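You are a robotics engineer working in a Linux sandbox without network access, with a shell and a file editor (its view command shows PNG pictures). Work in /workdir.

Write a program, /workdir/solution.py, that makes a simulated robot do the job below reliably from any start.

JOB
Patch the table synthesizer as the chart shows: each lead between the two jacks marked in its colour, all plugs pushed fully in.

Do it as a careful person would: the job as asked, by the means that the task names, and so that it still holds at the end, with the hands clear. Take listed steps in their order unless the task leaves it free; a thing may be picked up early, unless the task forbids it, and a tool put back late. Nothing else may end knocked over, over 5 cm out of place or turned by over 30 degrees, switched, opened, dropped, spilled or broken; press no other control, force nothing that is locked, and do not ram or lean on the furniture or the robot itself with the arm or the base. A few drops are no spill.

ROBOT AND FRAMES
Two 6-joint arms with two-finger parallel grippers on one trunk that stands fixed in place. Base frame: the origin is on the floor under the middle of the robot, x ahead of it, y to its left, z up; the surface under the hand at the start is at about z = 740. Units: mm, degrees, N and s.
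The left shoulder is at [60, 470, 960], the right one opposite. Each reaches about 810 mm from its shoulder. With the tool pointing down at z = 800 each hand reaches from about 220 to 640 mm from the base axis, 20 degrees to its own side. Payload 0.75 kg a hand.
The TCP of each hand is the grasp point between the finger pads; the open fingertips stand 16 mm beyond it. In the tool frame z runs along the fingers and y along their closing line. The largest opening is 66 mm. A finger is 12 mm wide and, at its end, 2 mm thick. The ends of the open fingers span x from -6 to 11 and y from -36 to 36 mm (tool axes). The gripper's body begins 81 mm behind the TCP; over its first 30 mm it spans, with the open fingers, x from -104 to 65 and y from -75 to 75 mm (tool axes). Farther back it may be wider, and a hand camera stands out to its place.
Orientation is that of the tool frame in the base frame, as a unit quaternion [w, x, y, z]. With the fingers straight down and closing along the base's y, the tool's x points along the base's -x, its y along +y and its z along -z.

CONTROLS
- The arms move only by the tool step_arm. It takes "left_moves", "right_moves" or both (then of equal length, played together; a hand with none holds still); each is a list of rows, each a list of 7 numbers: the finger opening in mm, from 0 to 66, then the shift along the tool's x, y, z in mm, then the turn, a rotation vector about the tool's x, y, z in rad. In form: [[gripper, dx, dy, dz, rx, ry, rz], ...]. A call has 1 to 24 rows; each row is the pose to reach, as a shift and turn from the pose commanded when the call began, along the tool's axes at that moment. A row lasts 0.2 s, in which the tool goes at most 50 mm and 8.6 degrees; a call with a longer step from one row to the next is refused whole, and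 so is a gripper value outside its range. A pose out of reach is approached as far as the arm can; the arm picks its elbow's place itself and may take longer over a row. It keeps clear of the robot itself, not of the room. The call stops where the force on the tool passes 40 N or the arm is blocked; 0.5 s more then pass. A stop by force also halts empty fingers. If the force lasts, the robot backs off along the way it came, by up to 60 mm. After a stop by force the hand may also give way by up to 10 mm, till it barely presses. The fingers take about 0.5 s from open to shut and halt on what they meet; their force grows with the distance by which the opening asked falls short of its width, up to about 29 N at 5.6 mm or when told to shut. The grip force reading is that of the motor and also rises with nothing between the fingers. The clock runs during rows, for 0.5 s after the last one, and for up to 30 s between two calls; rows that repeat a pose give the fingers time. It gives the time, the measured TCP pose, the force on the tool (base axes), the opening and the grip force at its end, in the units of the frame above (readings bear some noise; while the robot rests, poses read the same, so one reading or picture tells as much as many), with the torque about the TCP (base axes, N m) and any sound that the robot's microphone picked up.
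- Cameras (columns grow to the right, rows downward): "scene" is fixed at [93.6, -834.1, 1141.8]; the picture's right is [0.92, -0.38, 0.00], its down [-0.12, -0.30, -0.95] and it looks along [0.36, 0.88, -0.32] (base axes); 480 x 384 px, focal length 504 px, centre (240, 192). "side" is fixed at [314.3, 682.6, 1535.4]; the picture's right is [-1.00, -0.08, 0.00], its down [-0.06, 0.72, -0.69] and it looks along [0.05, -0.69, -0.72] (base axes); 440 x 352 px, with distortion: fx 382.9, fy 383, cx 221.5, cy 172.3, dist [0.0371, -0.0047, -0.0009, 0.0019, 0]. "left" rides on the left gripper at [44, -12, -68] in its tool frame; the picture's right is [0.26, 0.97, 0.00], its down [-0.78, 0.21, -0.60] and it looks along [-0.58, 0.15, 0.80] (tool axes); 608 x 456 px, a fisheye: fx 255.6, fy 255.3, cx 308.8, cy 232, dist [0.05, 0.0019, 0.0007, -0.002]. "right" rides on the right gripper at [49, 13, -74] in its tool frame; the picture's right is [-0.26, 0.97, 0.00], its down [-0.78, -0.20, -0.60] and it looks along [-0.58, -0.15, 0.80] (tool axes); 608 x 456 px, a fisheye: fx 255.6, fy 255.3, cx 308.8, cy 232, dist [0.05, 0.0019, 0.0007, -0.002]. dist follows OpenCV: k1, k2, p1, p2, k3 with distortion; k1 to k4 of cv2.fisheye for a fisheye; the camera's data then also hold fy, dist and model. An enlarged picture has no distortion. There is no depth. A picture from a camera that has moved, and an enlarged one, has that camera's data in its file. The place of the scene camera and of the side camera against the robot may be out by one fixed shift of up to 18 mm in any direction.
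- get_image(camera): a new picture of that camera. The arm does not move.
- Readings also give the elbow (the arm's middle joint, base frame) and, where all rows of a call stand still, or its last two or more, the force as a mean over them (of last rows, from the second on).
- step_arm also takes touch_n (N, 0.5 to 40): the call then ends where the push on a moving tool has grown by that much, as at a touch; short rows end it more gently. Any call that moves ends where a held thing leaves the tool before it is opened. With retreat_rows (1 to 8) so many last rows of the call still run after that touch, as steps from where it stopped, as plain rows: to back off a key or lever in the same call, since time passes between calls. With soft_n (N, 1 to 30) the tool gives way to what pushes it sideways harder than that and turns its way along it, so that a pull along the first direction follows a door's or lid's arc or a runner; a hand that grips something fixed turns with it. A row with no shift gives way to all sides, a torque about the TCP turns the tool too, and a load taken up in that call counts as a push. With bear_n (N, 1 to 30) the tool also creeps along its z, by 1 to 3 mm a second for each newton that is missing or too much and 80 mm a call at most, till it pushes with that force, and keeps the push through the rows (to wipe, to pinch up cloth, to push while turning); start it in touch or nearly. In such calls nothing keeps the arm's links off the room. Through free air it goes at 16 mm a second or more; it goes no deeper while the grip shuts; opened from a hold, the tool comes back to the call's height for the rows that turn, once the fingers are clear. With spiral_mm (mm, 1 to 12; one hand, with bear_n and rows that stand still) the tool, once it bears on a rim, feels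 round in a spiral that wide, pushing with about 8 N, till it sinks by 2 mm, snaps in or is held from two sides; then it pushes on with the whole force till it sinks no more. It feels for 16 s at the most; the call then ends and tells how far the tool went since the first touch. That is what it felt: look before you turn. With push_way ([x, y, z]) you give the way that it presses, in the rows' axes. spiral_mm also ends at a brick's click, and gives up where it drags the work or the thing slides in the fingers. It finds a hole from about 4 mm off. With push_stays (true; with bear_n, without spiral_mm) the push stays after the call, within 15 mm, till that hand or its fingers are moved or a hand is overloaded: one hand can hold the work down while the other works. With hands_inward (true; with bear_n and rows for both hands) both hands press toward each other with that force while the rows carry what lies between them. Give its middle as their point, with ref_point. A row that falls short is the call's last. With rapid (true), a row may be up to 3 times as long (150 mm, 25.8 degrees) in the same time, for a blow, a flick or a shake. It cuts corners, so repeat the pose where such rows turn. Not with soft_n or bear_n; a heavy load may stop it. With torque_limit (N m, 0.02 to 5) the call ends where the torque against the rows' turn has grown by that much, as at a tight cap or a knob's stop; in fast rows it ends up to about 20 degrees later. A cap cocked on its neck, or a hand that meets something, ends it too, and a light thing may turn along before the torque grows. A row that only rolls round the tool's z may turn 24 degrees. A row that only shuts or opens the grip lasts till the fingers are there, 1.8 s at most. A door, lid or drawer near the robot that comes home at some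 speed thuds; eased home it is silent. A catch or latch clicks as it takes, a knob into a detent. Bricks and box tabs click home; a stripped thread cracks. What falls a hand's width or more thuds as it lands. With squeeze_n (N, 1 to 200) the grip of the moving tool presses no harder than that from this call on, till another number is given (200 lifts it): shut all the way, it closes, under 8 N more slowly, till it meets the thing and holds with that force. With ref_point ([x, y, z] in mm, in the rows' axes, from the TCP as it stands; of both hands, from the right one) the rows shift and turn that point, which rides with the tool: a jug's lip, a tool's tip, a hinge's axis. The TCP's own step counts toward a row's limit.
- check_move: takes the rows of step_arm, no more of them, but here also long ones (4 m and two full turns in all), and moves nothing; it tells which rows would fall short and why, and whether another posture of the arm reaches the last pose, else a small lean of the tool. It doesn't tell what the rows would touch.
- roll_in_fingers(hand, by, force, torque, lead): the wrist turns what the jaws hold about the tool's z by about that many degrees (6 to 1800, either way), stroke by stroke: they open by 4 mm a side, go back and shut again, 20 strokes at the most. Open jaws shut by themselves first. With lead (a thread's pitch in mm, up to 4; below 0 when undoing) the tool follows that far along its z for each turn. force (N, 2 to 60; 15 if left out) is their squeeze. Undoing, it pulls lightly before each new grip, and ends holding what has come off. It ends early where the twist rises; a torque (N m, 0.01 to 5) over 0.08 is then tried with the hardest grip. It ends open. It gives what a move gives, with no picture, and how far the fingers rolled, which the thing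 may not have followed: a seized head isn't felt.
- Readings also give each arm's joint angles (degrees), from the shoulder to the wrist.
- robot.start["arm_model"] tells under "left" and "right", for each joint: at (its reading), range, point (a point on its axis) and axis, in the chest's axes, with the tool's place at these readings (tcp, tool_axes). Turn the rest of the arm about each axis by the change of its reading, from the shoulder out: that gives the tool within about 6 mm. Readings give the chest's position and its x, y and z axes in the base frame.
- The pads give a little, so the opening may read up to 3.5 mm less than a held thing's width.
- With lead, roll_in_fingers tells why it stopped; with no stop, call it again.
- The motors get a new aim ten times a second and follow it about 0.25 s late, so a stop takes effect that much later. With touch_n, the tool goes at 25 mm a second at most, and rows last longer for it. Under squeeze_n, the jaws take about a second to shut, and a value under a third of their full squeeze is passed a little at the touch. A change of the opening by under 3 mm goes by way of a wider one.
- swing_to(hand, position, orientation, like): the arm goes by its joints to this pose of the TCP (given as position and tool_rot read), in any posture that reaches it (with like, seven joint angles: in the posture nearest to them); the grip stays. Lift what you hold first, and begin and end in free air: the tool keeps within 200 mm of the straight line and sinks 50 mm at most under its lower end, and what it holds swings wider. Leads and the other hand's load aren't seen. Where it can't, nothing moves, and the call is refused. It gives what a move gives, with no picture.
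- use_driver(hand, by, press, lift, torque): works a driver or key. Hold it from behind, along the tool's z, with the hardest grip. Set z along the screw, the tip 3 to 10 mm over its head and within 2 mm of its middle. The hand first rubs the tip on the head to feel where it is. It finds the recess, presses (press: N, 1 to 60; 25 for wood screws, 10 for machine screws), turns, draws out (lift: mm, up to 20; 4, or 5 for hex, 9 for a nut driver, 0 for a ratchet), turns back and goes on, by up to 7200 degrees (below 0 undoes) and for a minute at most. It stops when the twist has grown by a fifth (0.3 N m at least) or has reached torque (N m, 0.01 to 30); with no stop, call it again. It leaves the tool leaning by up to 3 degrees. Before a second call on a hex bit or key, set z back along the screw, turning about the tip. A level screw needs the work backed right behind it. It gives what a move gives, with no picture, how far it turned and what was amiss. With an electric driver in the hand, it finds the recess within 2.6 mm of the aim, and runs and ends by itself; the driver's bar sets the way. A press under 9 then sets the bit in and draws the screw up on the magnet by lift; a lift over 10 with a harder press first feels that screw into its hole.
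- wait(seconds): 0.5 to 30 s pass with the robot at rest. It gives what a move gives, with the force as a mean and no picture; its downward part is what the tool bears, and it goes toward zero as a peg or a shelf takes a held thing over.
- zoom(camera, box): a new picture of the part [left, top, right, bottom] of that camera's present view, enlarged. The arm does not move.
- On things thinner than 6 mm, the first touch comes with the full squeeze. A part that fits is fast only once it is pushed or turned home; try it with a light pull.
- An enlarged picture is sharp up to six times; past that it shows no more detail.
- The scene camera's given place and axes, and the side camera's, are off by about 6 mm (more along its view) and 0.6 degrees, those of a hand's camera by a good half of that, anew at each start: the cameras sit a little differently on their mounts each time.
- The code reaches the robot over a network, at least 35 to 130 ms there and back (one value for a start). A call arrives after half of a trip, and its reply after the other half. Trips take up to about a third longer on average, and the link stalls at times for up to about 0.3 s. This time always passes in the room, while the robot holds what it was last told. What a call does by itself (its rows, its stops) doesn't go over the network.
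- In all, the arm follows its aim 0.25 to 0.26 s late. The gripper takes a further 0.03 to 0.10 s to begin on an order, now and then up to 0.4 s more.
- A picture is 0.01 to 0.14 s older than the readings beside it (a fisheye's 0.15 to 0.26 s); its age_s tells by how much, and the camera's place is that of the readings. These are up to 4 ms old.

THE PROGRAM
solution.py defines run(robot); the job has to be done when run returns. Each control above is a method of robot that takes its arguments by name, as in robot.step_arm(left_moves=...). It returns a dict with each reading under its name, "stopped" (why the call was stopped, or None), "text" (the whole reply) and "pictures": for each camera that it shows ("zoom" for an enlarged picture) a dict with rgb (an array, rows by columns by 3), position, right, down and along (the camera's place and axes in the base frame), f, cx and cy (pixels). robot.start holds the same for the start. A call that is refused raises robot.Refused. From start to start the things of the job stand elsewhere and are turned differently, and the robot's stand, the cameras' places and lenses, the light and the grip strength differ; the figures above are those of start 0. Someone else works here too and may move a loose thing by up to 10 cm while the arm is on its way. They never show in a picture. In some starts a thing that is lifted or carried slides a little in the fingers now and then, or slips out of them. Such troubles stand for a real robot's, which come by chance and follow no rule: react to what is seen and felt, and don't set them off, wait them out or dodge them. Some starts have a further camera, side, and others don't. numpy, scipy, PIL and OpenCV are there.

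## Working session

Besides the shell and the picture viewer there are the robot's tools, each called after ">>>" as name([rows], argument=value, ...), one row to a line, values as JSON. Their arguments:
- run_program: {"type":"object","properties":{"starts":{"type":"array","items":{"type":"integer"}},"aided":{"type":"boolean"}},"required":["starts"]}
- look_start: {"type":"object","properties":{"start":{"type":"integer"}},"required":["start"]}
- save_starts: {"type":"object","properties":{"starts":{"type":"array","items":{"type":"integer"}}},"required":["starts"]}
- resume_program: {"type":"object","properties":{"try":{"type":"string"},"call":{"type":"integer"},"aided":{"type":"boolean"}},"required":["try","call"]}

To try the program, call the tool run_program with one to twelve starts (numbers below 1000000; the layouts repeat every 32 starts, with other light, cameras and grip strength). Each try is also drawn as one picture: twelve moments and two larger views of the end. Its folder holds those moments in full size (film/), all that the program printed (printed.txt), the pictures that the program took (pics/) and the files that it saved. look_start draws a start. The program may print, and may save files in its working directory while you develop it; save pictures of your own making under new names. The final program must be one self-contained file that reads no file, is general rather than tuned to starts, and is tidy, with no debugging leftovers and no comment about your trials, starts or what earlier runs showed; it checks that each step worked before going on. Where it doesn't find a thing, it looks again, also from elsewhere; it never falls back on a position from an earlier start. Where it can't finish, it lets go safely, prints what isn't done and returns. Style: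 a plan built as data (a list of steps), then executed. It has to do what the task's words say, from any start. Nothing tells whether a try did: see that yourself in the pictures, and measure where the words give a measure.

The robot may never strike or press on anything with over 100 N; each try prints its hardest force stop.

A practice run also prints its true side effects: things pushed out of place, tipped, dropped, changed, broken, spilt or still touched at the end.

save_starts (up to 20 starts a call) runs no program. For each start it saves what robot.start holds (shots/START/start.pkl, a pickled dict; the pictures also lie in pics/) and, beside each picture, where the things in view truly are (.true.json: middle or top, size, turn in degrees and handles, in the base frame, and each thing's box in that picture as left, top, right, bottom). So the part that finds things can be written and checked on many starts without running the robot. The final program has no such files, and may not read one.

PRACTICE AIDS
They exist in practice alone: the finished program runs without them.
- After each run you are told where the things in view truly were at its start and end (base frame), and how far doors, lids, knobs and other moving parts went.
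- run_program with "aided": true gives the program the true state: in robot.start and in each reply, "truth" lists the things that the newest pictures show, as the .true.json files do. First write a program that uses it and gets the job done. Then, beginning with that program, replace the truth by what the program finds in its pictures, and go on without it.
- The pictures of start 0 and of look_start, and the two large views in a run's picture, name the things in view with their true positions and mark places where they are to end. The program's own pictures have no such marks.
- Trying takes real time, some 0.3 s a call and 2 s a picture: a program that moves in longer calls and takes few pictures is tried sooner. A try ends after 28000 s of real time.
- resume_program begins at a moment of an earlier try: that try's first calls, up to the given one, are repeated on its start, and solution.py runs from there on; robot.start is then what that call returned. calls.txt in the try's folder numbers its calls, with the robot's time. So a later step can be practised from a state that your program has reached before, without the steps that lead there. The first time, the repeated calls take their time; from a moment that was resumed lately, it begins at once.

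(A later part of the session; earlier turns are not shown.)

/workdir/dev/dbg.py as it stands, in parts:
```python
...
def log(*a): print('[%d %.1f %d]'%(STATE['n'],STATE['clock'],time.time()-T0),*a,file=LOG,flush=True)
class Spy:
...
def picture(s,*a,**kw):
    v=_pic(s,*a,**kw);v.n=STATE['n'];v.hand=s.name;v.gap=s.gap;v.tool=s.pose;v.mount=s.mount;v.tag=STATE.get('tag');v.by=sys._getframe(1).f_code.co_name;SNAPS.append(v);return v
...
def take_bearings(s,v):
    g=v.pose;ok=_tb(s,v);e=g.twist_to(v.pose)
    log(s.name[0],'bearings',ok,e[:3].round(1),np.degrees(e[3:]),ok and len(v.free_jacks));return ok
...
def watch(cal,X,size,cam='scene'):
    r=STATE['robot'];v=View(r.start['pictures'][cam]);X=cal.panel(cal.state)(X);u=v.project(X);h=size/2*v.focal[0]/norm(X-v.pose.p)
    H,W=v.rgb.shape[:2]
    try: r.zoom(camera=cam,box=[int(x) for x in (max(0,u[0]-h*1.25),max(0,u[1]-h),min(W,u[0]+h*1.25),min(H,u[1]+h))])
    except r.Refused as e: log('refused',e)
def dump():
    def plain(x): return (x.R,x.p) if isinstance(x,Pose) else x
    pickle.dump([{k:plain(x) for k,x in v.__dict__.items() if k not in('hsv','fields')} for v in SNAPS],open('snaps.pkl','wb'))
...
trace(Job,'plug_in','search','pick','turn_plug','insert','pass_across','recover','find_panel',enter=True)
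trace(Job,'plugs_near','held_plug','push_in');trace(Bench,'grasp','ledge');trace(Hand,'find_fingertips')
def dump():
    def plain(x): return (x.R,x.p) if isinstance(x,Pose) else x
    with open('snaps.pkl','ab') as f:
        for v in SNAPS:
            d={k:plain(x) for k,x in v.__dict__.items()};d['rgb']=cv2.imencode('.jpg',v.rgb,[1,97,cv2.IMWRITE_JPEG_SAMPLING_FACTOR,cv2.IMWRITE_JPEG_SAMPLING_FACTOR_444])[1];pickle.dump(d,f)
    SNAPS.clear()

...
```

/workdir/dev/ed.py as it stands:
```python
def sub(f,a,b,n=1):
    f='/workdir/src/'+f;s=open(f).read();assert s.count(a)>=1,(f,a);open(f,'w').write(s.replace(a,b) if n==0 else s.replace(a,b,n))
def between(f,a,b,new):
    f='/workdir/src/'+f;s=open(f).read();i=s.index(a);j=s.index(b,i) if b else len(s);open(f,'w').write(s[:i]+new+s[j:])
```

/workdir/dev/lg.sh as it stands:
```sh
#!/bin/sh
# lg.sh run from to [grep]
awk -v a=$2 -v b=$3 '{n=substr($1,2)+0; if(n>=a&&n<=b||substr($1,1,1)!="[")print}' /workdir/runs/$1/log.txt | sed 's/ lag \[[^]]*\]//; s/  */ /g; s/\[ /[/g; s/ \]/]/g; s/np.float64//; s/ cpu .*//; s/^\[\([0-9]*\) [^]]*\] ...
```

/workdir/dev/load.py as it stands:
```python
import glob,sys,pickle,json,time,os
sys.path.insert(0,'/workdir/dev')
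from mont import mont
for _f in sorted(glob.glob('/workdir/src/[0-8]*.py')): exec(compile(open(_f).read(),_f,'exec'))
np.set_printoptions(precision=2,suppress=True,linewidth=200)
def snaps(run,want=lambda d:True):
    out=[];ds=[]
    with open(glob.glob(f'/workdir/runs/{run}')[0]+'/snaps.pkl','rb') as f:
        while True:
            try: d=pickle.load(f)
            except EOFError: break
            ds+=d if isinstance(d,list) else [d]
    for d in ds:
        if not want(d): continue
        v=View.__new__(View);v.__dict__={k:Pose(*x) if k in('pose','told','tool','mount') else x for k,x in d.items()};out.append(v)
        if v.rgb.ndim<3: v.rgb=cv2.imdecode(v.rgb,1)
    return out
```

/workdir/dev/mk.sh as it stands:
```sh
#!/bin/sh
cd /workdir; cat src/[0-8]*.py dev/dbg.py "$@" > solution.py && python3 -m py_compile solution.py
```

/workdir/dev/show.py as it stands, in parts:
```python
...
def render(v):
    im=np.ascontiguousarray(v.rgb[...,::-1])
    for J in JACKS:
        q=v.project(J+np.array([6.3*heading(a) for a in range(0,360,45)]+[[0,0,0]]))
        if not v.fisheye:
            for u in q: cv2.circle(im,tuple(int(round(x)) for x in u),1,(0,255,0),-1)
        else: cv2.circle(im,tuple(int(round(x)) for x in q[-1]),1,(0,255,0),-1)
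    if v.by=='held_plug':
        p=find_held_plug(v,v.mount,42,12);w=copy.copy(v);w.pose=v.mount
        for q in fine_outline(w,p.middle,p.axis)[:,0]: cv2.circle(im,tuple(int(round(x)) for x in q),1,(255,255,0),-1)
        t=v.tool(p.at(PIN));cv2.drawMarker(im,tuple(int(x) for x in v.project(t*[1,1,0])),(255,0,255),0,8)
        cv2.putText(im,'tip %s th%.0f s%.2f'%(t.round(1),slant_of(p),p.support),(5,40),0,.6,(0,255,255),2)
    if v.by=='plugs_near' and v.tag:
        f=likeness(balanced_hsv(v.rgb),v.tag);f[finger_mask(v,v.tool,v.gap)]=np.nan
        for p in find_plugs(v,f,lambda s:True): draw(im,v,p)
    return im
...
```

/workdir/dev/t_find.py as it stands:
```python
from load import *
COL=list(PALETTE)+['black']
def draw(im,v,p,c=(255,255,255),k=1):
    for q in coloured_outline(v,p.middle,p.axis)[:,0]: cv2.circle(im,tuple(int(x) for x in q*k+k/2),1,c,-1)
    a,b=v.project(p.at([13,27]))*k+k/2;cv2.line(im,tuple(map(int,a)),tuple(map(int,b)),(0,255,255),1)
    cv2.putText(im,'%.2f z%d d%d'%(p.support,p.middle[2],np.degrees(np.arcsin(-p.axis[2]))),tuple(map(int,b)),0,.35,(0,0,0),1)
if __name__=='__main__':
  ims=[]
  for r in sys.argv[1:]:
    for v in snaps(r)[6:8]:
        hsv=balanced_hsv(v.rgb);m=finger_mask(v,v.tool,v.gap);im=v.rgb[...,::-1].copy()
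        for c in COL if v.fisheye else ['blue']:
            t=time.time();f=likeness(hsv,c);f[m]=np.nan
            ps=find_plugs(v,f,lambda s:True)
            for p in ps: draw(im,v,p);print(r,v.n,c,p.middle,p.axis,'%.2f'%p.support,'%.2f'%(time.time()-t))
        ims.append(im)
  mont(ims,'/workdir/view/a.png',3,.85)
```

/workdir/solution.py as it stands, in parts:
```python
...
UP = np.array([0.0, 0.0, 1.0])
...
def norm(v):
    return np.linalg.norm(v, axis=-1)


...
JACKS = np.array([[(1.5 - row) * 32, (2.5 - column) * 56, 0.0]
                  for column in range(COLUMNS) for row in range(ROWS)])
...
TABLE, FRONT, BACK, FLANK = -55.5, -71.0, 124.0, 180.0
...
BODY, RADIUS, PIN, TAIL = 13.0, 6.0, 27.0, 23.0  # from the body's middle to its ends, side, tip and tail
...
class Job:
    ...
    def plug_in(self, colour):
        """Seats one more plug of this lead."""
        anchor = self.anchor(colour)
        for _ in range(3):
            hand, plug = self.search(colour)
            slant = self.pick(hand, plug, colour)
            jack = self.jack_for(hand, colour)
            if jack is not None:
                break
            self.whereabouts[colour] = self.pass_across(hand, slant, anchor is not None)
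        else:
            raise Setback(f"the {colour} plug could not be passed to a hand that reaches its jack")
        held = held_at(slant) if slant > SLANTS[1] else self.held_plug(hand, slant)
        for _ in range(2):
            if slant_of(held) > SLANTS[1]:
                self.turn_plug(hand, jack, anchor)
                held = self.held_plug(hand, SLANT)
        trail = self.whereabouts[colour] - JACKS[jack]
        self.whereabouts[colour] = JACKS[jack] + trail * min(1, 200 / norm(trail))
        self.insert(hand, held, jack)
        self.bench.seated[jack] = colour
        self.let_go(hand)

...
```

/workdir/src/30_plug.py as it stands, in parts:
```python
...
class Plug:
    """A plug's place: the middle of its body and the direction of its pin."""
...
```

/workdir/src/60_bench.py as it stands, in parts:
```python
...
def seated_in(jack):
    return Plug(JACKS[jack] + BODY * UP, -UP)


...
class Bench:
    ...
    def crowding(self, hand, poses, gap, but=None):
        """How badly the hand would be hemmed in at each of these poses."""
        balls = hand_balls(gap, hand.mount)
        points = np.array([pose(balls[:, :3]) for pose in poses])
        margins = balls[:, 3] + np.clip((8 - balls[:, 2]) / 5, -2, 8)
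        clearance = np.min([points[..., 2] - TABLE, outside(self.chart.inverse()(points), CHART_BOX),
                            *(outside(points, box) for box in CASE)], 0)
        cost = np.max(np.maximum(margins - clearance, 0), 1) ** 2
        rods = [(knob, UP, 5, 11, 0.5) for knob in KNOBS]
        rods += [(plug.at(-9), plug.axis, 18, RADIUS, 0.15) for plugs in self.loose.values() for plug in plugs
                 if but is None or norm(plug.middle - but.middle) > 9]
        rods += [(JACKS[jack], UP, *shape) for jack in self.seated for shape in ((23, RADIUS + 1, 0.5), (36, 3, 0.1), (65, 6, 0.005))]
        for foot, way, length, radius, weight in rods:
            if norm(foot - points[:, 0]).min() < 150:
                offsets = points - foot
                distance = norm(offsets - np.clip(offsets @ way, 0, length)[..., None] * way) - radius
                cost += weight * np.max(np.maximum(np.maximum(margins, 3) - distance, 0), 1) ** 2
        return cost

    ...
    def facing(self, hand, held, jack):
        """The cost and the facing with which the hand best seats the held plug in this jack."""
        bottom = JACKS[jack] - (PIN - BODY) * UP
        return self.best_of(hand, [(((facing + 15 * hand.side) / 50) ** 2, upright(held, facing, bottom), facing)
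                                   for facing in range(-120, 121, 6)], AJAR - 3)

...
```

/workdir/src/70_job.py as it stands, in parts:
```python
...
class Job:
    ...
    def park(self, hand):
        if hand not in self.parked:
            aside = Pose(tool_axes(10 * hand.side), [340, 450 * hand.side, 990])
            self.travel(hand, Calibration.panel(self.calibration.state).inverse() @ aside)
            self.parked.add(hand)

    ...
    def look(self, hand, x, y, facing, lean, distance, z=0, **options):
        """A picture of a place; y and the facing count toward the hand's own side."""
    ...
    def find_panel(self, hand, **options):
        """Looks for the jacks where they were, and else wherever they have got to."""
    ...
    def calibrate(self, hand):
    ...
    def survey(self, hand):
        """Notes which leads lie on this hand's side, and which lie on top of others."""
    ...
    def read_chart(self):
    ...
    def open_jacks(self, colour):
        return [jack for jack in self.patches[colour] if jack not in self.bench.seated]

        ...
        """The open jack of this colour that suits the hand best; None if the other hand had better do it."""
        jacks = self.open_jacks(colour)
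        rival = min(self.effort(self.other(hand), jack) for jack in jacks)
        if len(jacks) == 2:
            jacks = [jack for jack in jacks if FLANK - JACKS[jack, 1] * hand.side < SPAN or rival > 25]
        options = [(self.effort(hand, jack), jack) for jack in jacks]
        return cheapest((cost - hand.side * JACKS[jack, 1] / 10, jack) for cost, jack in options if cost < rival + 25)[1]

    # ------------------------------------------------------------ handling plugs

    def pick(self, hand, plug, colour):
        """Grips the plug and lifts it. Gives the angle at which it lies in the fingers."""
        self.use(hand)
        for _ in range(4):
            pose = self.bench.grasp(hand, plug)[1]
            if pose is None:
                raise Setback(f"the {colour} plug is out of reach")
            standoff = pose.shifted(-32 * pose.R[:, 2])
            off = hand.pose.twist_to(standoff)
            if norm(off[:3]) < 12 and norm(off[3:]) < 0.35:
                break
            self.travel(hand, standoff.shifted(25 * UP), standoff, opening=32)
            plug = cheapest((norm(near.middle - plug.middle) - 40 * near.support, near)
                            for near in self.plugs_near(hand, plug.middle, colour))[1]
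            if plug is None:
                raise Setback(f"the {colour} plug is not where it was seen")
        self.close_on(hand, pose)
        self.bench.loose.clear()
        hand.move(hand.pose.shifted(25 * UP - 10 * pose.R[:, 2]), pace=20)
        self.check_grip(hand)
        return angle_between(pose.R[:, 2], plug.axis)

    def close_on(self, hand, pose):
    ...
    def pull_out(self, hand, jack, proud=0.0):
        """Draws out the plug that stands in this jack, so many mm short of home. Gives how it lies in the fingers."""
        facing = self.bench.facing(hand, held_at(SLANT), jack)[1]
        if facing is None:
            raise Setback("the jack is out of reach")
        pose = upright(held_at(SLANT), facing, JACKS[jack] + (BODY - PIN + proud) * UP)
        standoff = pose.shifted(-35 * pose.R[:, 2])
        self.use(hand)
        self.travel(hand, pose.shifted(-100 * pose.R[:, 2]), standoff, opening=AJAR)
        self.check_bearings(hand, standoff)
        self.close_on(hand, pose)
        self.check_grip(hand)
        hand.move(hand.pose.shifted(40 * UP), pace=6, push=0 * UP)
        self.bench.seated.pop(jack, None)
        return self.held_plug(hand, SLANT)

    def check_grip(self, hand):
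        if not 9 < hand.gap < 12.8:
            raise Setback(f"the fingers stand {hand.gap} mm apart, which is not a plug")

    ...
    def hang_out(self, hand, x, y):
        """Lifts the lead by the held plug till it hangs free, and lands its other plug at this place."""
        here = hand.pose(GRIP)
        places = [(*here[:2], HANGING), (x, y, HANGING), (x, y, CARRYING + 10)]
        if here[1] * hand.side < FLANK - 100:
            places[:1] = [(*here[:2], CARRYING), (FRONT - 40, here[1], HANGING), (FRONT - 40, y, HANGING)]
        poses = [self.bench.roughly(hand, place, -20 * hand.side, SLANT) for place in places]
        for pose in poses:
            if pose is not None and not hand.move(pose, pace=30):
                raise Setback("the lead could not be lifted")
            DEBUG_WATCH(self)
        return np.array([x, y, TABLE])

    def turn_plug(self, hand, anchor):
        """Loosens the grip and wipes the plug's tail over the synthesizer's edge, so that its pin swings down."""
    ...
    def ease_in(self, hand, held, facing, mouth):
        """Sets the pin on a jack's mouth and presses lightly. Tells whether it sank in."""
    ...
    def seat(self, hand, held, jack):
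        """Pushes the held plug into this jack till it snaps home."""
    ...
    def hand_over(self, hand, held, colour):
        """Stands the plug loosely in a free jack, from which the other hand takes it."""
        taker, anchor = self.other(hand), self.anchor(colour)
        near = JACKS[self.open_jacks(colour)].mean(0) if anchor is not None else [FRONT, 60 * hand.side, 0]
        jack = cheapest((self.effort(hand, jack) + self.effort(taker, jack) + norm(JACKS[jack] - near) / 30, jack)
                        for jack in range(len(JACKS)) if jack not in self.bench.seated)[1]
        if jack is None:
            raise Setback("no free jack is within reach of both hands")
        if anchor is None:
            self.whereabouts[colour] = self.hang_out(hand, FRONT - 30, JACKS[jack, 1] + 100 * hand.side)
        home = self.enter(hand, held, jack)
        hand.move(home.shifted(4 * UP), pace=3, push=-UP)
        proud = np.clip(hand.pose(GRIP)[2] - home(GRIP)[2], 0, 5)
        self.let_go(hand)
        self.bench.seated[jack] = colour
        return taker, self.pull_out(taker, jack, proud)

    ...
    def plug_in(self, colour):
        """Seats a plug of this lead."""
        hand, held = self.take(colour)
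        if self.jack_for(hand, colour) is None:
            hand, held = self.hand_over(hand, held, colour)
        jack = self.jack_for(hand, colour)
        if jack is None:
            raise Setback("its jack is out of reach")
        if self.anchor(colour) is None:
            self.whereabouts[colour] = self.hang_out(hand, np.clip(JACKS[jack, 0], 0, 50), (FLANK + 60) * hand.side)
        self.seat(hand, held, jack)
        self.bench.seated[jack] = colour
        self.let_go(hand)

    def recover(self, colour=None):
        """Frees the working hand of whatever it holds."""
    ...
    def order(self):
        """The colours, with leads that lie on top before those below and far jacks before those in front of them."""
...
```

```bash
cd /workdir/dev && python3 - <<'E'
from ed import *
f='60_bench.py'
sub(f,"        rods += [(JACKS[jack], UP, *shape) for jack in self.seated for shape in ((23, RADIUS + 1, 0.5), (36, 3, 0.1), (65, 6, 0.005))]",
"""        rods += [(JACKS[jack], UP, *shape) for jack in self.seated if but is None or norm(seated_in(jack).middle - but.middle) > 9
                 for shape in ((23, RADIUS + 1, 0.5), (36, 3, 0.1), (65, 6, 0.005))]""")
sub(f,"AJAR - 3)","AJAR - 3, seated_in(jack))")
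f='70_job.py'
sub(f,"""        self.bench.seated.pop(jack, None)
""","""        self.check_grip(hand)
        self.bench.seated.pop(jack, None)
""")
sub(f,"""        self.bench.seated[jack] = colour
        return taker""","""        self.whereabouts[colour] = JACKS[jack]
        return taker""")
sub(f,"            self.whereabouts[colour] = self.hang_out(hand, FRONT - 30, JACKS[jack, 1] + 100 * hand.side)","            self.hang_out(hand, FRONT - 30, JACKS[jack, 1] + 100 * hand.side)")
sub(f,"        return np.array([x, y, TABLE])\n","")
sub(f,"""            self.whereabouts[colour] = self.hang_out(hand, np.clip(JACKS[jack, 0], 0, 50), (FLANK + 60) * hand.side)
""","""            self.whereabouts[colour] = self.landing(hand, colour, jack)
            self.hang_out(hand, *self.whereabouts[colour][:2])
""")
sub(f,"""    # ------------------------------------------------------------ handling""",'''    def landing(self, hand, colour, jack):
        """A free place beside the synthesizer for the second plug of a lead whose first goes into this jack."""
        others = [spot for other, spot in self.whereabouts.items() if other != colour and self.open_jacks(other)]
        places = [np.array([x, (FLANK + 60) * hand.side, TABLE]) for x in range(-10, 71, 10)]
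        return min(places, key=lambda place: abs(place[0] - JACKS[jack, 0]) / 3
                   + sum(max(75 - norm(place - spot), 0) for spot in others))

    # ------------------------------------------------------------ handling''')
E
cat > f2.py <<'E'
def DEBUG_WATCH(job):
    if WATCH: watch(job.calibration,[0,150*job.active.side,110],560)
def experiment(robot):
    job=Job(robot);L,R=job.hands
    for h in (L,R): job.calibrate(h);job.survey(h)
    log(job.whereabouts,job.sureness,job.crossings)
    job.read_chart();log(job.order(),job.calibration.state[:4],job.bench.chart.p)
    for c in job.order():
        STATE['tag']=c;fails=0;n=0
        while job.open_jacks(c) and fails<3 and n<5 and STATE['clock']<LIMIT:
            n+=1
            try: job.plug_in(c)
            except Setback as e: log('SETBACK',e);print(STATE['n'],c,e);fails+=1;watch(job.calibration,[0,0,0],520);job.recover(c)
            watch(job.calibration,[0,0,0],520);dump()
    print('missing',[(c,job.open_jacks(c)) for c in job.patches if job.open_jacks(c)])
    STATE['tag']='inspect'
    for h in (L,R):
        for lk in ((0,70,0,20,330),(0,70,-20,50,330)):
            h.take_bearings(job.look(h,*lk,opening=66));h.take_bearings(h.picture(np.array([0,70*h.side,10]),190))
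    for h in (L,R): job.park(h)
def run(robot):
    try: experiment(Spy(robot))
    except Exception: log(traceback.format_exc());print('EXC')
    dump()
LIMIT=1000;WATCH=1
E
sed -i "s/^trace(Job,'plug_in'.*/trace(Job,'plug_in','search','pick','turn_plug','seat','hand_over','pull_out','hang_out','recover','find_panel',enter=True)/; s/'held_plug','push_in'/'held_plug','ease_in'/" dbg.py; sh mk.sh dev/f2.py; cd ..; python3 -m pyflakes solution.py 2>/dev/null | head
```

```text
(no output)
```

>>> run_program(starts=[14,2,29,19])

```text
start 14: the program ran to its end; ended at 820 s after 703 calls; force stops 1, the hardest at 40 N; side effects: none; picture: runs/016_start14/film.png
truly, at the start (base frame, mm): red patch lead middle [432.0, -313.0, 744.0]; red plug middle [394.0, -225.0, 746.0], turned -165.0 degrees; red plug middle [429.0, -217.0, 746.0], turned -168.0 degrees; yellow patch lead middle [458.0, 392.0, 745.0]; yellow plug middle [409.0, 316.0, 746.0], turned -39.0 degrees; yellow plug middle [444.0, 298.0, 747.0], turned -28.0 degrees; pink patch lead middle [537.0, 297.0, 743.0]; pink plug middle [580.0, 210.0, 746.0], turned 142.0 degrees; pink plug middle [611.0, 233.0, 746.0], turned -155.0 degrees; green patch lead middle [338.0, -338.0, 743.0]; green plug middle [304.0, -247.0, 746.0], turned 29.0 degrees; green plug middle [342.0, -241.0, 746.0], turned 177.0 degrees; purple patch lead middle [558.0, -352.0, 743.0]; purple plug middle [583.0, -258.0, 746.0], turned 130.0 degrees; purple plug middle [617.0, -275.0, 746.0], turned -5.0 degrees; blue patch lead middle [342.0, 365.0, 743.0]
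truly, at the end (base frame, mm): red patch lead middle [471.0, 99.0, 860.0]; red plug middle [433.0, 155.0, 807.0], turned -5.0 degrees; red plug middle [429.0, 44.0, 807.0], turned 6.0 degrees; yellow patch lead middle [451.0, 78.0, 864.0]; yellow plug middle [427.0, -12.0, 807.0], turned 1.0 degrees; yellow plug middle [401.0, 156.0, 807.0], turned -23.0 degrees; pink patch lead middle [352.0, 98.0, 842.0]; pink plug middle [337.0, 159.0, 807.0], turned 180.0 degrees; pink plug middle [399.0, 101.0, 807.0], turned -67.0 degrees; green patch lead middle [428.0, 80.0, 863.0]; green plug middle [367.0, 102.0, 807.0], turned -24.0 degrees; green plug middle [397.0, 45.0, 808.0], turned 33.0 degrees; purple patch lead middle [341.0, 48.0, 846.0]; purple plug middle [393.0, -67.0, 808.0], turned -6.0 degrees; purple plug middle [335.0, 103.0, 807.0], turned -150.0 degrees; blue patch lead middle [345.0, -34.0, 830.0]
222 black the left hand was stopped on its way
368 orange the plug has turned in the fingers
405 orange the plug has turned in the fingers
441 orange the plug has turned in the fingers
missing [('orange', [np.int64(15), np.int64(21)])]

start 2: the program ran to its end; ended at 1087 s after 1007 calls; force stops 0; side effects: none; picture: runs/016_start2/film.png
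truly, at the start (base frame, mm): red patch lead middle [494.0, -340.0, 743.0]; red plug middle [444.0, -259.0, 746.0], turned 140.0 degrees; red plug middle [479.0, -243.0, 746.0], turned 46.0 degrees; yellow patch lead middle [457.0, 396.0, 743.0]; yellow plug middle [447.0, 300.0, 746.0], turned 54.0 degrees; yellow plug middle [484.0, 303.0, 746.0], turned 121.0 degrees; pink patch lead middle [650.0, 288.0, 743.0]; pink plug middle [629.0, 194.0, 746.0], turned 13.0 degrees; pink plug middle [666.0, 192.0, 746.0], turned 160.0 degrees; green patch lead middle [388.0, -327.0, 743.0]; green plug middle [364.0, -233.0, 746.0], turned 24.0 degrees; green plug middle [402.0, -231.0, 746.0], turned 172.0 degrees; purple patch lead middle [668.0, -315.0, 743.0]; purple plug middle [616.0, -233.0, 746.0], turned 177.0 degrees; purple plug middle [652.0, -219.0, 746.0], turned 42.0 degrees; blue patch lead middle [362.0, 337.0, 743.0]
truly, at the end (base frame, mm): red patch lead middle [423.0, -233.0, 746.0]; red plug middle [469.0, -245.0, 747.0], turned 144.0 degrees; red plug middle [455.0, -182.0, 746.0], turned 99.0 degrees; yellow patch lead middle [516.0, 179.0, 808.0]; yellow plug middle [505.0, 233.0, 746.0], turned -59.0 degrees; yellow plug middle [445.0, 145.0, 807.0], turned 164.0 degrees; pink patch lead middle [392.0, 93.0, 873.0]; pink plug middle [381.0, 141.0, 807.0], turned -167.0 degrees; pink plug middle [449.0, 89.0, 807.0], turned -43.0 degrees; green patch lead middle [388.0, -327.0, 743.0]; green plug middle [364.0, -233.0, 746.0], turned 24.0 degrees; green plug middle [402.0, -231.0, 746.0], turned 98.0 degrees; purple patch lead middle [668.0, -315.0, 743.0]; purple plug middle [617.0, -233.0, 746.0], turned -163.0 degrees; purple plug middle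 [652.0, -219.0, 746.0], turned 69.0 degrees; blue patch lead middle [428.0, -59.0, 833.0]
264 orange the fingers stand 3.9 mm apart, which is not a plug
402 red the pin would not enter its jack
482 red the pin would not enter its jack
569 red the pin would not enter its jack
681 yellow no plug shows between the fingers
761 yellow the pin would not enter its jack
841 yellow the pin would not enter its jack
missing [('red', [np.int64(0), np.int64(8)]), ('yellow', [np.int64(12)]), ('green', [np.int64(6), np.int64(9)]), ('purple', [np.int64(7), np.int64(17)])]

start 29: the program ran to its end; ended at 801 s after 707 calls; force stops 0; side effects: none; picture: runs/016_start29/film.png
truly, at the start (base frame, mm): red patch lead middle [427.0, -453.0, 743.0]; red plug middle [422.0, -357.0, 746.0], turned 33.0 degrees; red plug middle [459.0, -362.0, 746.0], turned 12.0 degrees; yellow patch lead middle [457.0, 298.0, 743.0]; yellow plug middle [440.0, 202.0, 746.0], turned 34.0 degrees; yellow plug middle [478.0, 203.0, 746.0], turned 134.0 degrees; pink patch lead middle [691.0, 259.0, 743.0]; pink plug middle [657.0, 168.0, 746.0], turned 6.0 degrees; pink plug middle [695.0, 162.0, 746.0], turned 152.0 degrees; green patch lead middle [306.0, -395.0, 742.0]; green plug middle [336.0, -303.0, 746.0], turned -29.0 degrees; green plug middle [369.0, -322.0, 746.0], turned -29.0 degrees; purple patch lead middle [658.0, -430.0, 743.0]; purple plug middle [610.0, -346.0, 746.0], turned 174.0 degrees; purple plug middle [647.0, -334.0, 746.0], turned 39.0 degrees; blue patch lead middle [352.0, 298.0, 743.0]
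truly, at the end (base frame, mm): red patch lead middle [499.0, 28.0, 831.0]; red plug middle [514.0, -50.0, 807.0], turned 28.0 degrees; red plug middle [504.0, 61.0, 807.0], turned 31.0 degrees; yellow patch lead middle [464.0, -50.0, 843.0]; yellow plug middle [472.0, 58.0, 808.0], turned 153.0 degrees; yellow plug middle [519.0, -106.0, 807.0], turned -113.0 degrees; pink patch lead middle [423.0, 12.0, 846.0]; pink plug middle [408.0, 53.0, 807.0], turned -166.0 degrees; pink plug middle [477.0, 2.0, 807.0], turned -76.0 degrees; green patch lead middle [430.0, -22.0, 838.0]; green plug middle [482.0, -53.0, 807.0], turned 9.0 degrees; green plug middle [445.0, 0.0, 807.0], turned 61.0 degrees; purple patch lead middle [476.0, -72.0, 871.0]; purple plug middle [413.0, -3.0, 807.0], turned 7.0 degrees; purple plug middle [492.0, -165.0, 807.0], turned -3.0 degrees; blue patch lead middle [502.0, -125.0, 827.0]
244 blue the fingers stand 3.6 mm apart, which is not a plug
259 blue the fingers stand 1.3 mm apart, which is not a plug
missing []

start 19: the program ran to its end; ended at 1021 s after 929 calls; force stops 0; side effects: none; picture: runs/016_start19/film.png
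truly, at the start (base frame, mm): red patch lead middle [401.0, -325.0, 743.0]; red plug middle [399.0, -229.0, 746.0], turned 118.0 degrees; red plug middle [436.0, -236.0, 746.0], turned 10.0 degrees; yellow patch lead middle [408.0, 357.0, 743.0]; yellow plug middle [386.0, 263.0, 746.0], turned 31.0 degrees; yellow plug middle [423.0, 261.0, 746.0], turned 131.0 degrees; pink patch lead middle [568.0, 362.0, 743.0]; pink plug middle [551.0, 266.0, 746.0], turned 16.0 degrees; pink plug middle [589.0, 267.0, 746.0], turned 163.0 degrees; green patch lead middle [302.0, -360.0, 743.0]; green plug middle [312.0, -263.0, 746.0], turned 4.0 degrees; green plug middle [348.0, -274.0, 746.0], turned 151.0 degrees; purple patch lead middle [559.0, -369.0, 743.0]; purple plug middle [549.0, -272.0, 746.0], turned 164.0 degrees; purple plug middle [587.0, -277.0, 746.0], turned 155.0 degrees; blue patch lead middle [300.0, 361.0, 743.0]
truly, at the end (base frame, mm): red patch lead middle [455.0, 102.0, 833.0]; red plug middle [443.0, 35.0, 807.0], turned 31.0 degrees; red plug middle [430.0, 146.0, 807.0], turned 63.0 degrees; yellow patch lead middle [451.0, 53.0, 841.0]; yellow plug middle [398.0, 142.0, 807.0], turned 150.0 degrees; yellow plug middle [449.0, -21.0, 807.0], turned 178.0 degrees; pink patch lead middle [408.0, 184.0, 823.0]; pink plug middle [335.0, 135.0, 807.0], turned -176.0 degrees; pink plug middle [400.0, 270.0, 748.0], turned -152.0 degrees; green patch lead middle [302.0, -360.0, 743.0]; green plug middle [312.0, -263.0, 746.0], turned 4.0 degrees; green plug middle [348.0, -274.0, 746.0], turned 151.0 degrees; purple patch lead middle [559.0, -369.0, 743.0]; purple plug middle [549.0, -272.0, 746.0], turned 161.0 degrees; purple plug middle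 [587.0, -277.0, 746.0], turned 155.0 degrees; blue patch lead middle [390.0, -62.0, 838.0]
90 red the jack is out of reach
186 yellow the plug has turned in the fingers
504 black the plug would not snap home
569 black the plug would not snap home
595 black no plug shows between the fingers
727 orange the pin would not enter its jack
844 orange the pin would not enter its jack
870 orange the fingers stand 3.9 mm apart, which is not a plug
missing [('orange', [np.int64(15), np.int64(21)]), ('green', [np.int64(6), np.int64(9)]), ('purple', [np.int64(7), np.int64(17)]), ('pink', [np.int64(5)]), ('black', [np.int64(19)])]
```

```bash
cd /workdir/dev; cat > sum.sh <<'E'
#!/bin/sh
# sum.sh run from to : compact story
W=200 sh lg.sh $1 ${2:-0} ${3:-9999} '<< search|>> seat|>> hand_over|>> pull_out|>> turn_plug|>> hang|SETBACK|<< ease_in|<< seat|>> find_panel' | sed 's/<< search \[\([a-z]*\)\] -> /@\1 /; s/ th[-0-9]* s\(0\...\|1.00\))\]$/ \1/; s/Plug(//; s/>> seat \[\(.\), .*th\([-0-9]*\).*), \([0-9]*\)\]/seat\3\1 th\2/; s/>> hand_over.*/RELAY/; s/>> pull_out \[\(.\), \([0-9]*\).*/pull\2\1/; s/[0-9]* >> turn_plug.*/turn/; s/[0-9]* >> hang.*/hang/; s/[0-9]* << ease_in.*-> \(.\).*/\1/; s/[0-9]* << seat.*/OK/; s/>> find_panel.*/FINDPANEL/; s/\([0-9][0-9]\)\.[0-9]*/\1/g' | tr '\n' ' ' | sed 's/ \([0-9]* @\)/\n\1/g'; echo
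E
for r in 14 2 29 19; do echo $r; sh sum.sh 016_start$r 30; done
```

```text
14
38 @red [r, [57 -236 -47] [-0.24 0.96 -0.17] 0.94 turn hang 59 seat8r th40 T OK
76 @red [r, [55 -194 -33] [-0.18 -0.58 -0.8] 0.78 84 seat0r th47 T OK
101 @yellow [l, [55 286 -48] [-0.02 -1. 0.1] 0.86 turn hang 121 seat1l th42 T OK
138 @yellow [l, [59 187 -30] [-0.36 0.08 -0.93] 0.77 146 seat12l th35 T OK
162 @blue [l, [-34 252 -48] [-0.02 -1. 0.06] 0.90 turn hang 184 seat11l th41 T OK
200 @blue [l, [5.1 209 -33] [-0.18 0.59 -0.79] 0.95 208 seat16l th42 T OK 222 SETBACK the left hand was stopped on its way
227 @black [l, [86 267 -48] [-0.11 -0.99 -0.07] 0.83 turn 242 RELAY hang T 260 pull7r hang 279 seat20r th41 T OK
297 @black [r, [40 -293 -47] [-0.61 -0.78 -0.14] 0.89 turn 311 seat19r th40 T OK
331 @orange [r, [226 -177 -48] [0.99 0.12 0.06] 0.91 turn hang 363 seat21r th19 368 SETBACK the plug has turned in the fingers
380 @orange [r, [15 -241 -49] [-0.9 0.43 -0.02] 0.91 turn hang 400 seat21r th48 405 SETBACK the plug has turned in the fingers
417 @orange [r, [-10 -242 -49] [-0.99 -0.11 -0.03] 0.89 turn hang 436 seat21r th43 441 SETBACK the plug has turned in the fingers
453 @pink [l, [192 202 -48] [0.64 -0.76 -0.08] 0.91 turn hang 475 seat3l th32 T OK
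491 @pink [l, [39 222 -39] [-0.37 0.74 -0.56] 0.90 turn 506 seat5l th35 T OK
524 @green [r, [-53 -266 -48] [-0.38 0.92 -0.08] 0.86 turn 533 FINDPANEL hang 547 seat9r th46 T OK
564 @green [r, [42 -192 -32] [-0.12 -0.55 -0.83] 0.87 turn 578 seat6r th42 T OK
597 @purple [r, [212 -270 -47] [0.46 0.88 -0.14] 0.88 turn hang 619 seat17r th41 T OK
635 @purple [r, [50 -245 -48] [-0.61 -0.79 -0.06] 0.85 turn 649 seat7r th43 F T T OK 
2
39 @blue [l, [-34 247 -48] [-0. -1. -0.09] 0.83 turn hang 60 seat11l th42 T OK
77 @blue [l, [9.4 209 -32] [-0.16 0.55 -0.82] 0.95 84 seat16l th37 T OK
106 @black [l, [98 245 -48] [0.18 -0.98 -0.07] 0.69 turn 122 RELAY hang T 140 pull7r hang 158 seat20r th39 T OK
174 @black [r, [125 -284 -49] [-0.05 -1. 0.03] 0.64 turn 188 seat19r th42 T OK
207 @orange [r, [51 -278 -49] [0.21 0.98 0.03] 0.96 turn hang 228 seat21r th40 T T OK
257 @orange [r, [126 -210 -34] [-0.04 -0.65 -0.76] 0.87 264 SETBACK the fingers stand 3.9 mm apart, which is not a plug
272 @orange [r, [124 -233 -40] [0.05 -0.85 -0.52] 0.97 280 seat15r th42 F F F T OK
329 @red [r, [-27 -265 -47] [-0.25 0.96 -0.14] 0.94 turn hang 350 seat8r th39 F F F F F 402 SETBACK the pin would not enter its jack
415 @red [r, [6.6 -192 -35] [-0.56 0.41 -0.72] 0.79 hang 430 seat8r th41 F F F F F 482 SETBACK the pin would not enter its jack
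494 @red [r, [13 -237 -48] [-0.86 -0.5 -0.11] 0.91 turn 503 FINDPANEL hang 517 seat8r th42 F F F F F 569 SETBACK the pin would not enter its jack
581 @yellow [l, [65 294 -44] [0.02 -0.92 -0.38] 0.83 turn hang 604 seat1l th40 606 FINDPANEL F F F F T OK
666 @yellow [l, [-44 188 -49] [-1. 0.02 -0.03] 0.84 turn 681 SETBACK no plug shows between the fingers
692 @yellow [l, [31 239 -48] [0.3 0.95 -0.07] 0.85 turn 706 seat12l th40 708 FINDPANEL F F F F F 761 SETBACK the pin would not enter its jack
772 @yellow [l, [63 259 -47] [-0.84 -0.51 -0.19] 0.95 turn 786 seat12l th41 788 FINDPANEL F F F F F 841 SETBACK the pin would not enter its jack
852 @pink [l, [202 174 -48] [-0.07 -0.99 -0.08] 0.92 turn hang 874 seat3l th46 F F F T OK
921 @pink [l, [37 210 -37] [-0.46 0.61 -0.65] 0.92 turn 937 seat5l th46 F F F F T OK 
29
38 @red [r, [-72 -270 -48] [0.21 0.98 0.05] 0.90 turn hang 59 seat8r th41 T OK
78 @red [r, [107 -194 -19] [0.31 -0.56 -0.77] 0.78 turn 92 seat0r th38 T OK
110 @yellow [l, [-5.1 288 -48] [-0.07 -1. 0.05] 0.83 turn hang 131 seat1l th43 T OK
147 @yellow [l, [74 252 -43] [-0.26 0.88 -0.4] 0.83 turn 161 RELAY T 174 pull13r 183 seat12r th34 T OK
200 @blue [l, [-54 297 -49] [0.11 -0.99 0.04] 0.90 turn hang 220 seat11l th41 T OK
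238 @blue [l, [14 209 -33] [-0.05 0.61 -0.79] 0.95 244 SETBACK the fingers stand 3.6 mm apart, which is not a plug
252 @blue [l, [12 221 -36] [-0.02 0.73 -0.69] 0.96 259 SETBACK the fingers stand 1.3 mm apart, which is not a plug
267 @blue [l, [8.2 250 -41] [-0.03 0.88 -0.47] 0.94 turn 280 RELAY T 295 pull14r 304 seat16r th44 T OK
332 @black [l, [87 230 -49] [-0.02 -1. -0.02] 0.70 turn 348 RELAY hang T 366 pull7r hang 384 seat20r th40 T OK
403 @black [r, [49 -279 -47] [-0.61 -0.77 -0.16] 0.68 turn 417 seat19r th40 T OK
434 @orange [r, [38 -317 -49] [0.45 0.89 0.04] 0.88 turn hang 454 seat21r th47 T OK
471 @orange [r, [60 -240 -38] [-0.36 -0.72 -0.59] 0.92 479 seat15r th44 T OK
497 @pink [l, [209 235 -47] [-0.14 -0.97 -0.19] 0.85 turn hang 519 seat3l th35 T OK
535 @pink [l, [35 229 -39] [-0.15 0.8 -0.58] 0.92 543 seat5l th39 T OK
560 @green [r, [-153 -209 -47] [0.56 0.82 -0.15] 0.91 turn hang 582 seat9r th40 F T OK
609 @green [r, [89 -190 -32] [0.21 -0.48 -0.85] 0.89 617 seat6r th45 T OK
634 @purple [r, [157 -267 -48] [-0.24 0.97 0.07] 0.88 turn hang 655 seat17r th39 T OK
671 @purple [r, [41 -240 -40] [-0.5 -0.69 -0.53] 0.91 678 seat7r th38 T OK 
19
38 @red [r, [-35 -232 -48] [0.33 0.94 0.08] 0.91 turn hang 58 seat8r th41 T OK
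74 @red [r, [74 -190 -34] [0.27 -0.58 -0.77] 0.82 turn 90 seat0r th37 90 SETBACK the jack is out of reach
101 @red [r, [65 -226 -32] [-0.22 -0.5 -0.84] 0.92 108 seat0r th40 T OK
125 @yellow [l, [18 263 -48] [-0.17 -0.98 0.07] 0.91 turn hang 145 seat1l th40 T OK
160 @yellow [l, [84 269 -47] [0.71 0.68 -0.19] 0.86 turn turn 181 seat12l th50 186 SETBACK the plug has turned in the fingers
197 @yellow [l, [55 244 -47] [-0.88 -0.44 -0.15] 0.94 turn 211 seat12l th38 T OK
226 @blue [l, [-29 276 -48] [0.07 -0.99 0.08] 0.88 turn hang 246 seat11l th40 T OK
262 @blue [l, [-8.8 213 -34] [-0.24 0.6 -0.76] 0.89 269 seat16l th42 T OK
285 @black [l, [134 234 -48] [-0.16 -0.98 0.09] 0.91 turn 300 RELAY hang T 319 pull7r hang 337 seat20r th39 T OK
372 @black None 372 pull20r hang 385 seat20r th37 F F F T OK
440 @black [r, [27 -226 -47] [-0.86 -0.48 -0.18] 0.90 turn 455 seat19r th40 F T T T 504 SETBACK the plug would not snap home
515 @black [r, [35 -219 -41] [-0.47 -0.74 -0.48] 0.95 turn 523 FINDPANEL 531 seat19r th47 T T T 569 SETBACK the plug would not snap home
582 @black [r, [36 -221 -46] [-0.76 0.58 -0.28] 0.96 turn 595 SETBACK no plug shows between the fingers
606 @orange [r, [41 -268 -48] [0.08 1. 0.04] 0.95 turn hang 626 seat21r th42 T OK
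662 @orange None 662 pull21r hang 675 seat21r th36 F F F F F 727 SETBACK the pin would not enter its jack
740 @orange [r, [18 -235 -48] [-0.06 -1. 0.05] 0.70 turn 749 FINDPANEL hang 763 seat21r th40 T T F F F F F 844 SETBACK the pin would not enter its jack
856 @orange [r, [-3.6 -239 -49] [0.94 -0.34 0.04] 0.76 turn 867 FINDPANEL 870 SETBACK the fingers stand 3.9 mm apart, which is not a plug
879 @pink [l, [182 244 -48] [-0.13 -0.99 0.06] 0.93 turn hang 901 seat3l th44 T OK 
```

```bash
cd /workdir/dev; W=100 sh lg.sh 016_start2 150 440 'bearings' | sed 's/bearings //' | paste - - ; echo;  W=100 sh lg.sh 016_start19 300 480 'bearings' | sed 's/bearings //' | paste - -
```

```text
160 r True [1.2 0.2 0.4] [-0. -0.14 -0.1] 3	162 r True [0.4 -0.1 0.3] [-0. -0.08 -0.06] 4
183 r True [0.2 0.9 0.6] [-0.07 -0.07 -0.11] 6	191 r True [0. -0.5 -0.2] [-0.01 -0.02 0.02] 17
193 r True [0.6 -0.3 0.] [-0.09 0.01 0.] 13	217 r True [0.3 0.1 0.2] [0.04 -0.05 0.] 2
230 r True [0.1 -0.3 0.1] [-0.02 -0.02 -0.04] 4	232 r True [0.1 -0.4 0.1] [-0.03 -0.07 0.05] 6
243 r True [0.2 -0.2 -0.1] [-0.05 -0.01 -0.04] 5	245 r True [0.2 -0.2 0.4] [-0.01 -0.08 -0.01] 5
271 r True [0.1 0.4 0.] [-0.02 -0.02 0.] 7	282 r True [0.1 -0.4 -0.3] [0.03 0.03 0.02] 14
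284 r True [0.1 -0.2 -0.5] [0.01 0.09 -0.05] 12	294 r True [0.3 -0.5 -0.2] [-0.03 0.01 0.04] 12
304 r True [0.3 -0.2 -0.2] [-0.06 0.09 -0.04] 11	314 r True [-0. 0. -0.2] [-0.06 0. -0.04] 11
339 r True [1.5 -0.5 -0.2] [-0.09 -0.2 -0.49] 2	352 r True [3.4 0.8 1.] [-0.03 -0.44 0.06] 4
354 r False [0. 0. 0.] [0. 0. 0.] False	364 r False [0. 0. 0.] [0. 0. 0.] False
374 r True [2.9 0.4 0.9] [-0.08 -0.29 -0.07] 3	384 r True [2.7 0.7 1.3] [-0.06 -0.31 -0.03] 3
394 r True [2.4 0.4 0.5] [-0.16 -0.25 -0.02] 3	432 r True [2.6 0.9 0.6] [-0.1 -0.34 0.19] 4
434 r True [2.4 0.7 0.5] [-0.2 -0.25 0.03] 3	

308 l True [-0.1 -0.2 -0.1] [-0.09 -0.02 0.08] 16	310 l True [0.2 0.1 -0.3] [-0. -0.01 -0.06] 13
322 r True [-0. -0.5 -0.] [-0. 0.06 -0.09] 12	339 r True [-0.4 -0.3 1.] [0.13 -0.03 0.07] 3
341 r True [0.4 -0.2 0.6] [0.02 -0.03 0.09] 4	368 r True [0. 0.2 -0.1] [-0.04 -0.01 0.03] 13
374 r True [0.2 -0.5 0.7] [0.15 0.12 0.1] 4	387 r True [1.7 0.9 1.9] [-0. -0.26 0.28] 2
389 r True [2.4 0.6 0.6] [-0.15 -0.01 0.31] 4	399 r True [2.1 0.4 0.9] [-0.14 -0.01 0.37] 4
409 r True [2.2 -0.2 -0.2] [-0. -0.12 0.4] 4	419 r True [1.5 0.3 0.7] [-0.14 0.04 0.36] 4
450 r True [1.5 0.6 -0.2] [0.02 -0.16 -0.15] 1	457 r True [1.4 -1. -0.8] [-0.06 -0.05 0.28] 13
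459 r True [1.5 -0.8 -0.9] [-0.09 0.02 0.23] 11	469 r True [1.4 -0.8 -0.1] [-0.14 0.02 0.22] 11
480 r True [1.3 -0.3 -0.6] [0.06 -0.09 0.3] 12	
```

```bash
cd /workdir/dev; W=170 sh lg.sh 016_start2 350 364; sed -i 's/f=likeness(balanced_hsv(v.rgb),v.tag);f\[finger_mask(v,v.tool,v.gap)\]=np.nan/f=colour_fields(v,finger_mask(v,v.tool,v.gap),[v.tag])[v.tag]/' show.py; python3 show.py 016_start2 352-356 364-366
```

```text
350 << hang_out [r, 50.0, -240.0] -> None
350 >> seat [r, Plug([5.1 -0.2 5.8] [0.63 -0.01 0.78] th39 s0.61), 8]
351 TEXT stops so far: 1
351 r move [54.1 28.6 66.9] err [1.7 -1.4 -2.5] [-0.5 -0.4 -0.1] F [1.4, 0.3, 1.4] gap 10.5 33.4 strain 0.0 {'rest': 1, 'pace': 30}
352 r bearings True [3.4 0.8 1.] [-0.03 -0.44 0.06] 4
353 TEXT stops so far: 1
353 r move [51.9 29.3 29.8] err [-0.5 -0.8 -2.5] [-0.3 0. 0.2] F [1.0, 1.1, 1.7] gap 10.5 33.4 strain 0.0 {'pace': 15, 'rest': 1}
354 r bearings False [0. 0. 0.] [0. 0. 0.] False
355 << held_plug [r, 39.1] -> Plug([5.1 -0.2 6.6] [0.63 -0.01 0.78] th39 s0.59)
356 TEXT stops so far: 1
356 r move [52.4 29.3 26.1] err [0.5 -0.7 -1.8] [-0.3 0.1 -0.1] F [-2.5, -2.3, 0.8] gap 10.5 33.1 strain 0.0 {'pace': 3}
357 TEXT stops so far: 1
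357 r move [53.5 29.6 25.4] err [1.5 -0.4 1.5] [-0.1 -0.2 -0.1] F [-0.8, 0.1, 7.6] gap 10.5 32.9 strain 0.0 {'pace': 3, 'push': array([-0., -0., -2.])}
358 TEXT stops so far: 1
358 r move [53.5 29.5 25.6] err [1.5 -0.4 1.7] [0. -0.3 -0.1] F [6.1, 5.1, 4.1] gap 10.5 32.9 strain 0.0 {'pace': 3, 'push': array([-2.5 , 0.68, -3.])}
359 TEXT stops so far: 1
359 r move [53.2 29.7 25.5] err [1.3 -0.3 1.6] [-0.1 -0.4 0.2] F [2.5, 1.4, 7.3] gap 10.5 33.1 strain 0.0 {'pace': 3, 'push': array([-2.5 , 0.63, -4.])}
360 TEXT stops so far: 1
360 r move [53.1 29.5 25.5] err [1.1 -0.4 1.6] [-0.3 -0.3 -0.] F [-0.5, -3.1, 7.4] gap 10.5 33.2 strain 0.0 {'pace': 3, 'push': array([-2.26, 0.55, -5.])}
361 TEXT stops so far: 1
361 r move [53.1 29.5 25.3] err [1.2 -0.4 1.4] [-0.1 -0.2 0.1] F [2.5, 2.4, 10.8] gap 10.5 32.9 strain 0.0 {'pace': 3, 'push': array([-1.94, 0.92, -7.])}
361 << ease_in [r, Plug([5.1 -0.2 6.6] [0.63 -0.01 0.78] th39 s0.59), 24, [48. 28. 0.]] -> False
362 TEXT stops so far: 1
362 r move [54.9 29.1 48.9] err [1.8 -0.4 1.7] [-0.1 -0.1 -0.3] F [-0.4, -0.6, -3.3] gap 10.5 33.0 strain 0.0 {'pace': 15, 'push': array([0., 0., 0.])}
363 TEXT stops so far: 1
363 r move [52.7 30.6 33.2] err [0.8 0.6 0.3] [-0.1 0. -0.1] F [0.5, 1.5, 1.5] gap 10.5 32.5 strain 0.0 {'pace': 15, 'rest': 1}
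364 r bearings False [0. 0. 0.] [0. 0. 0.] False
```

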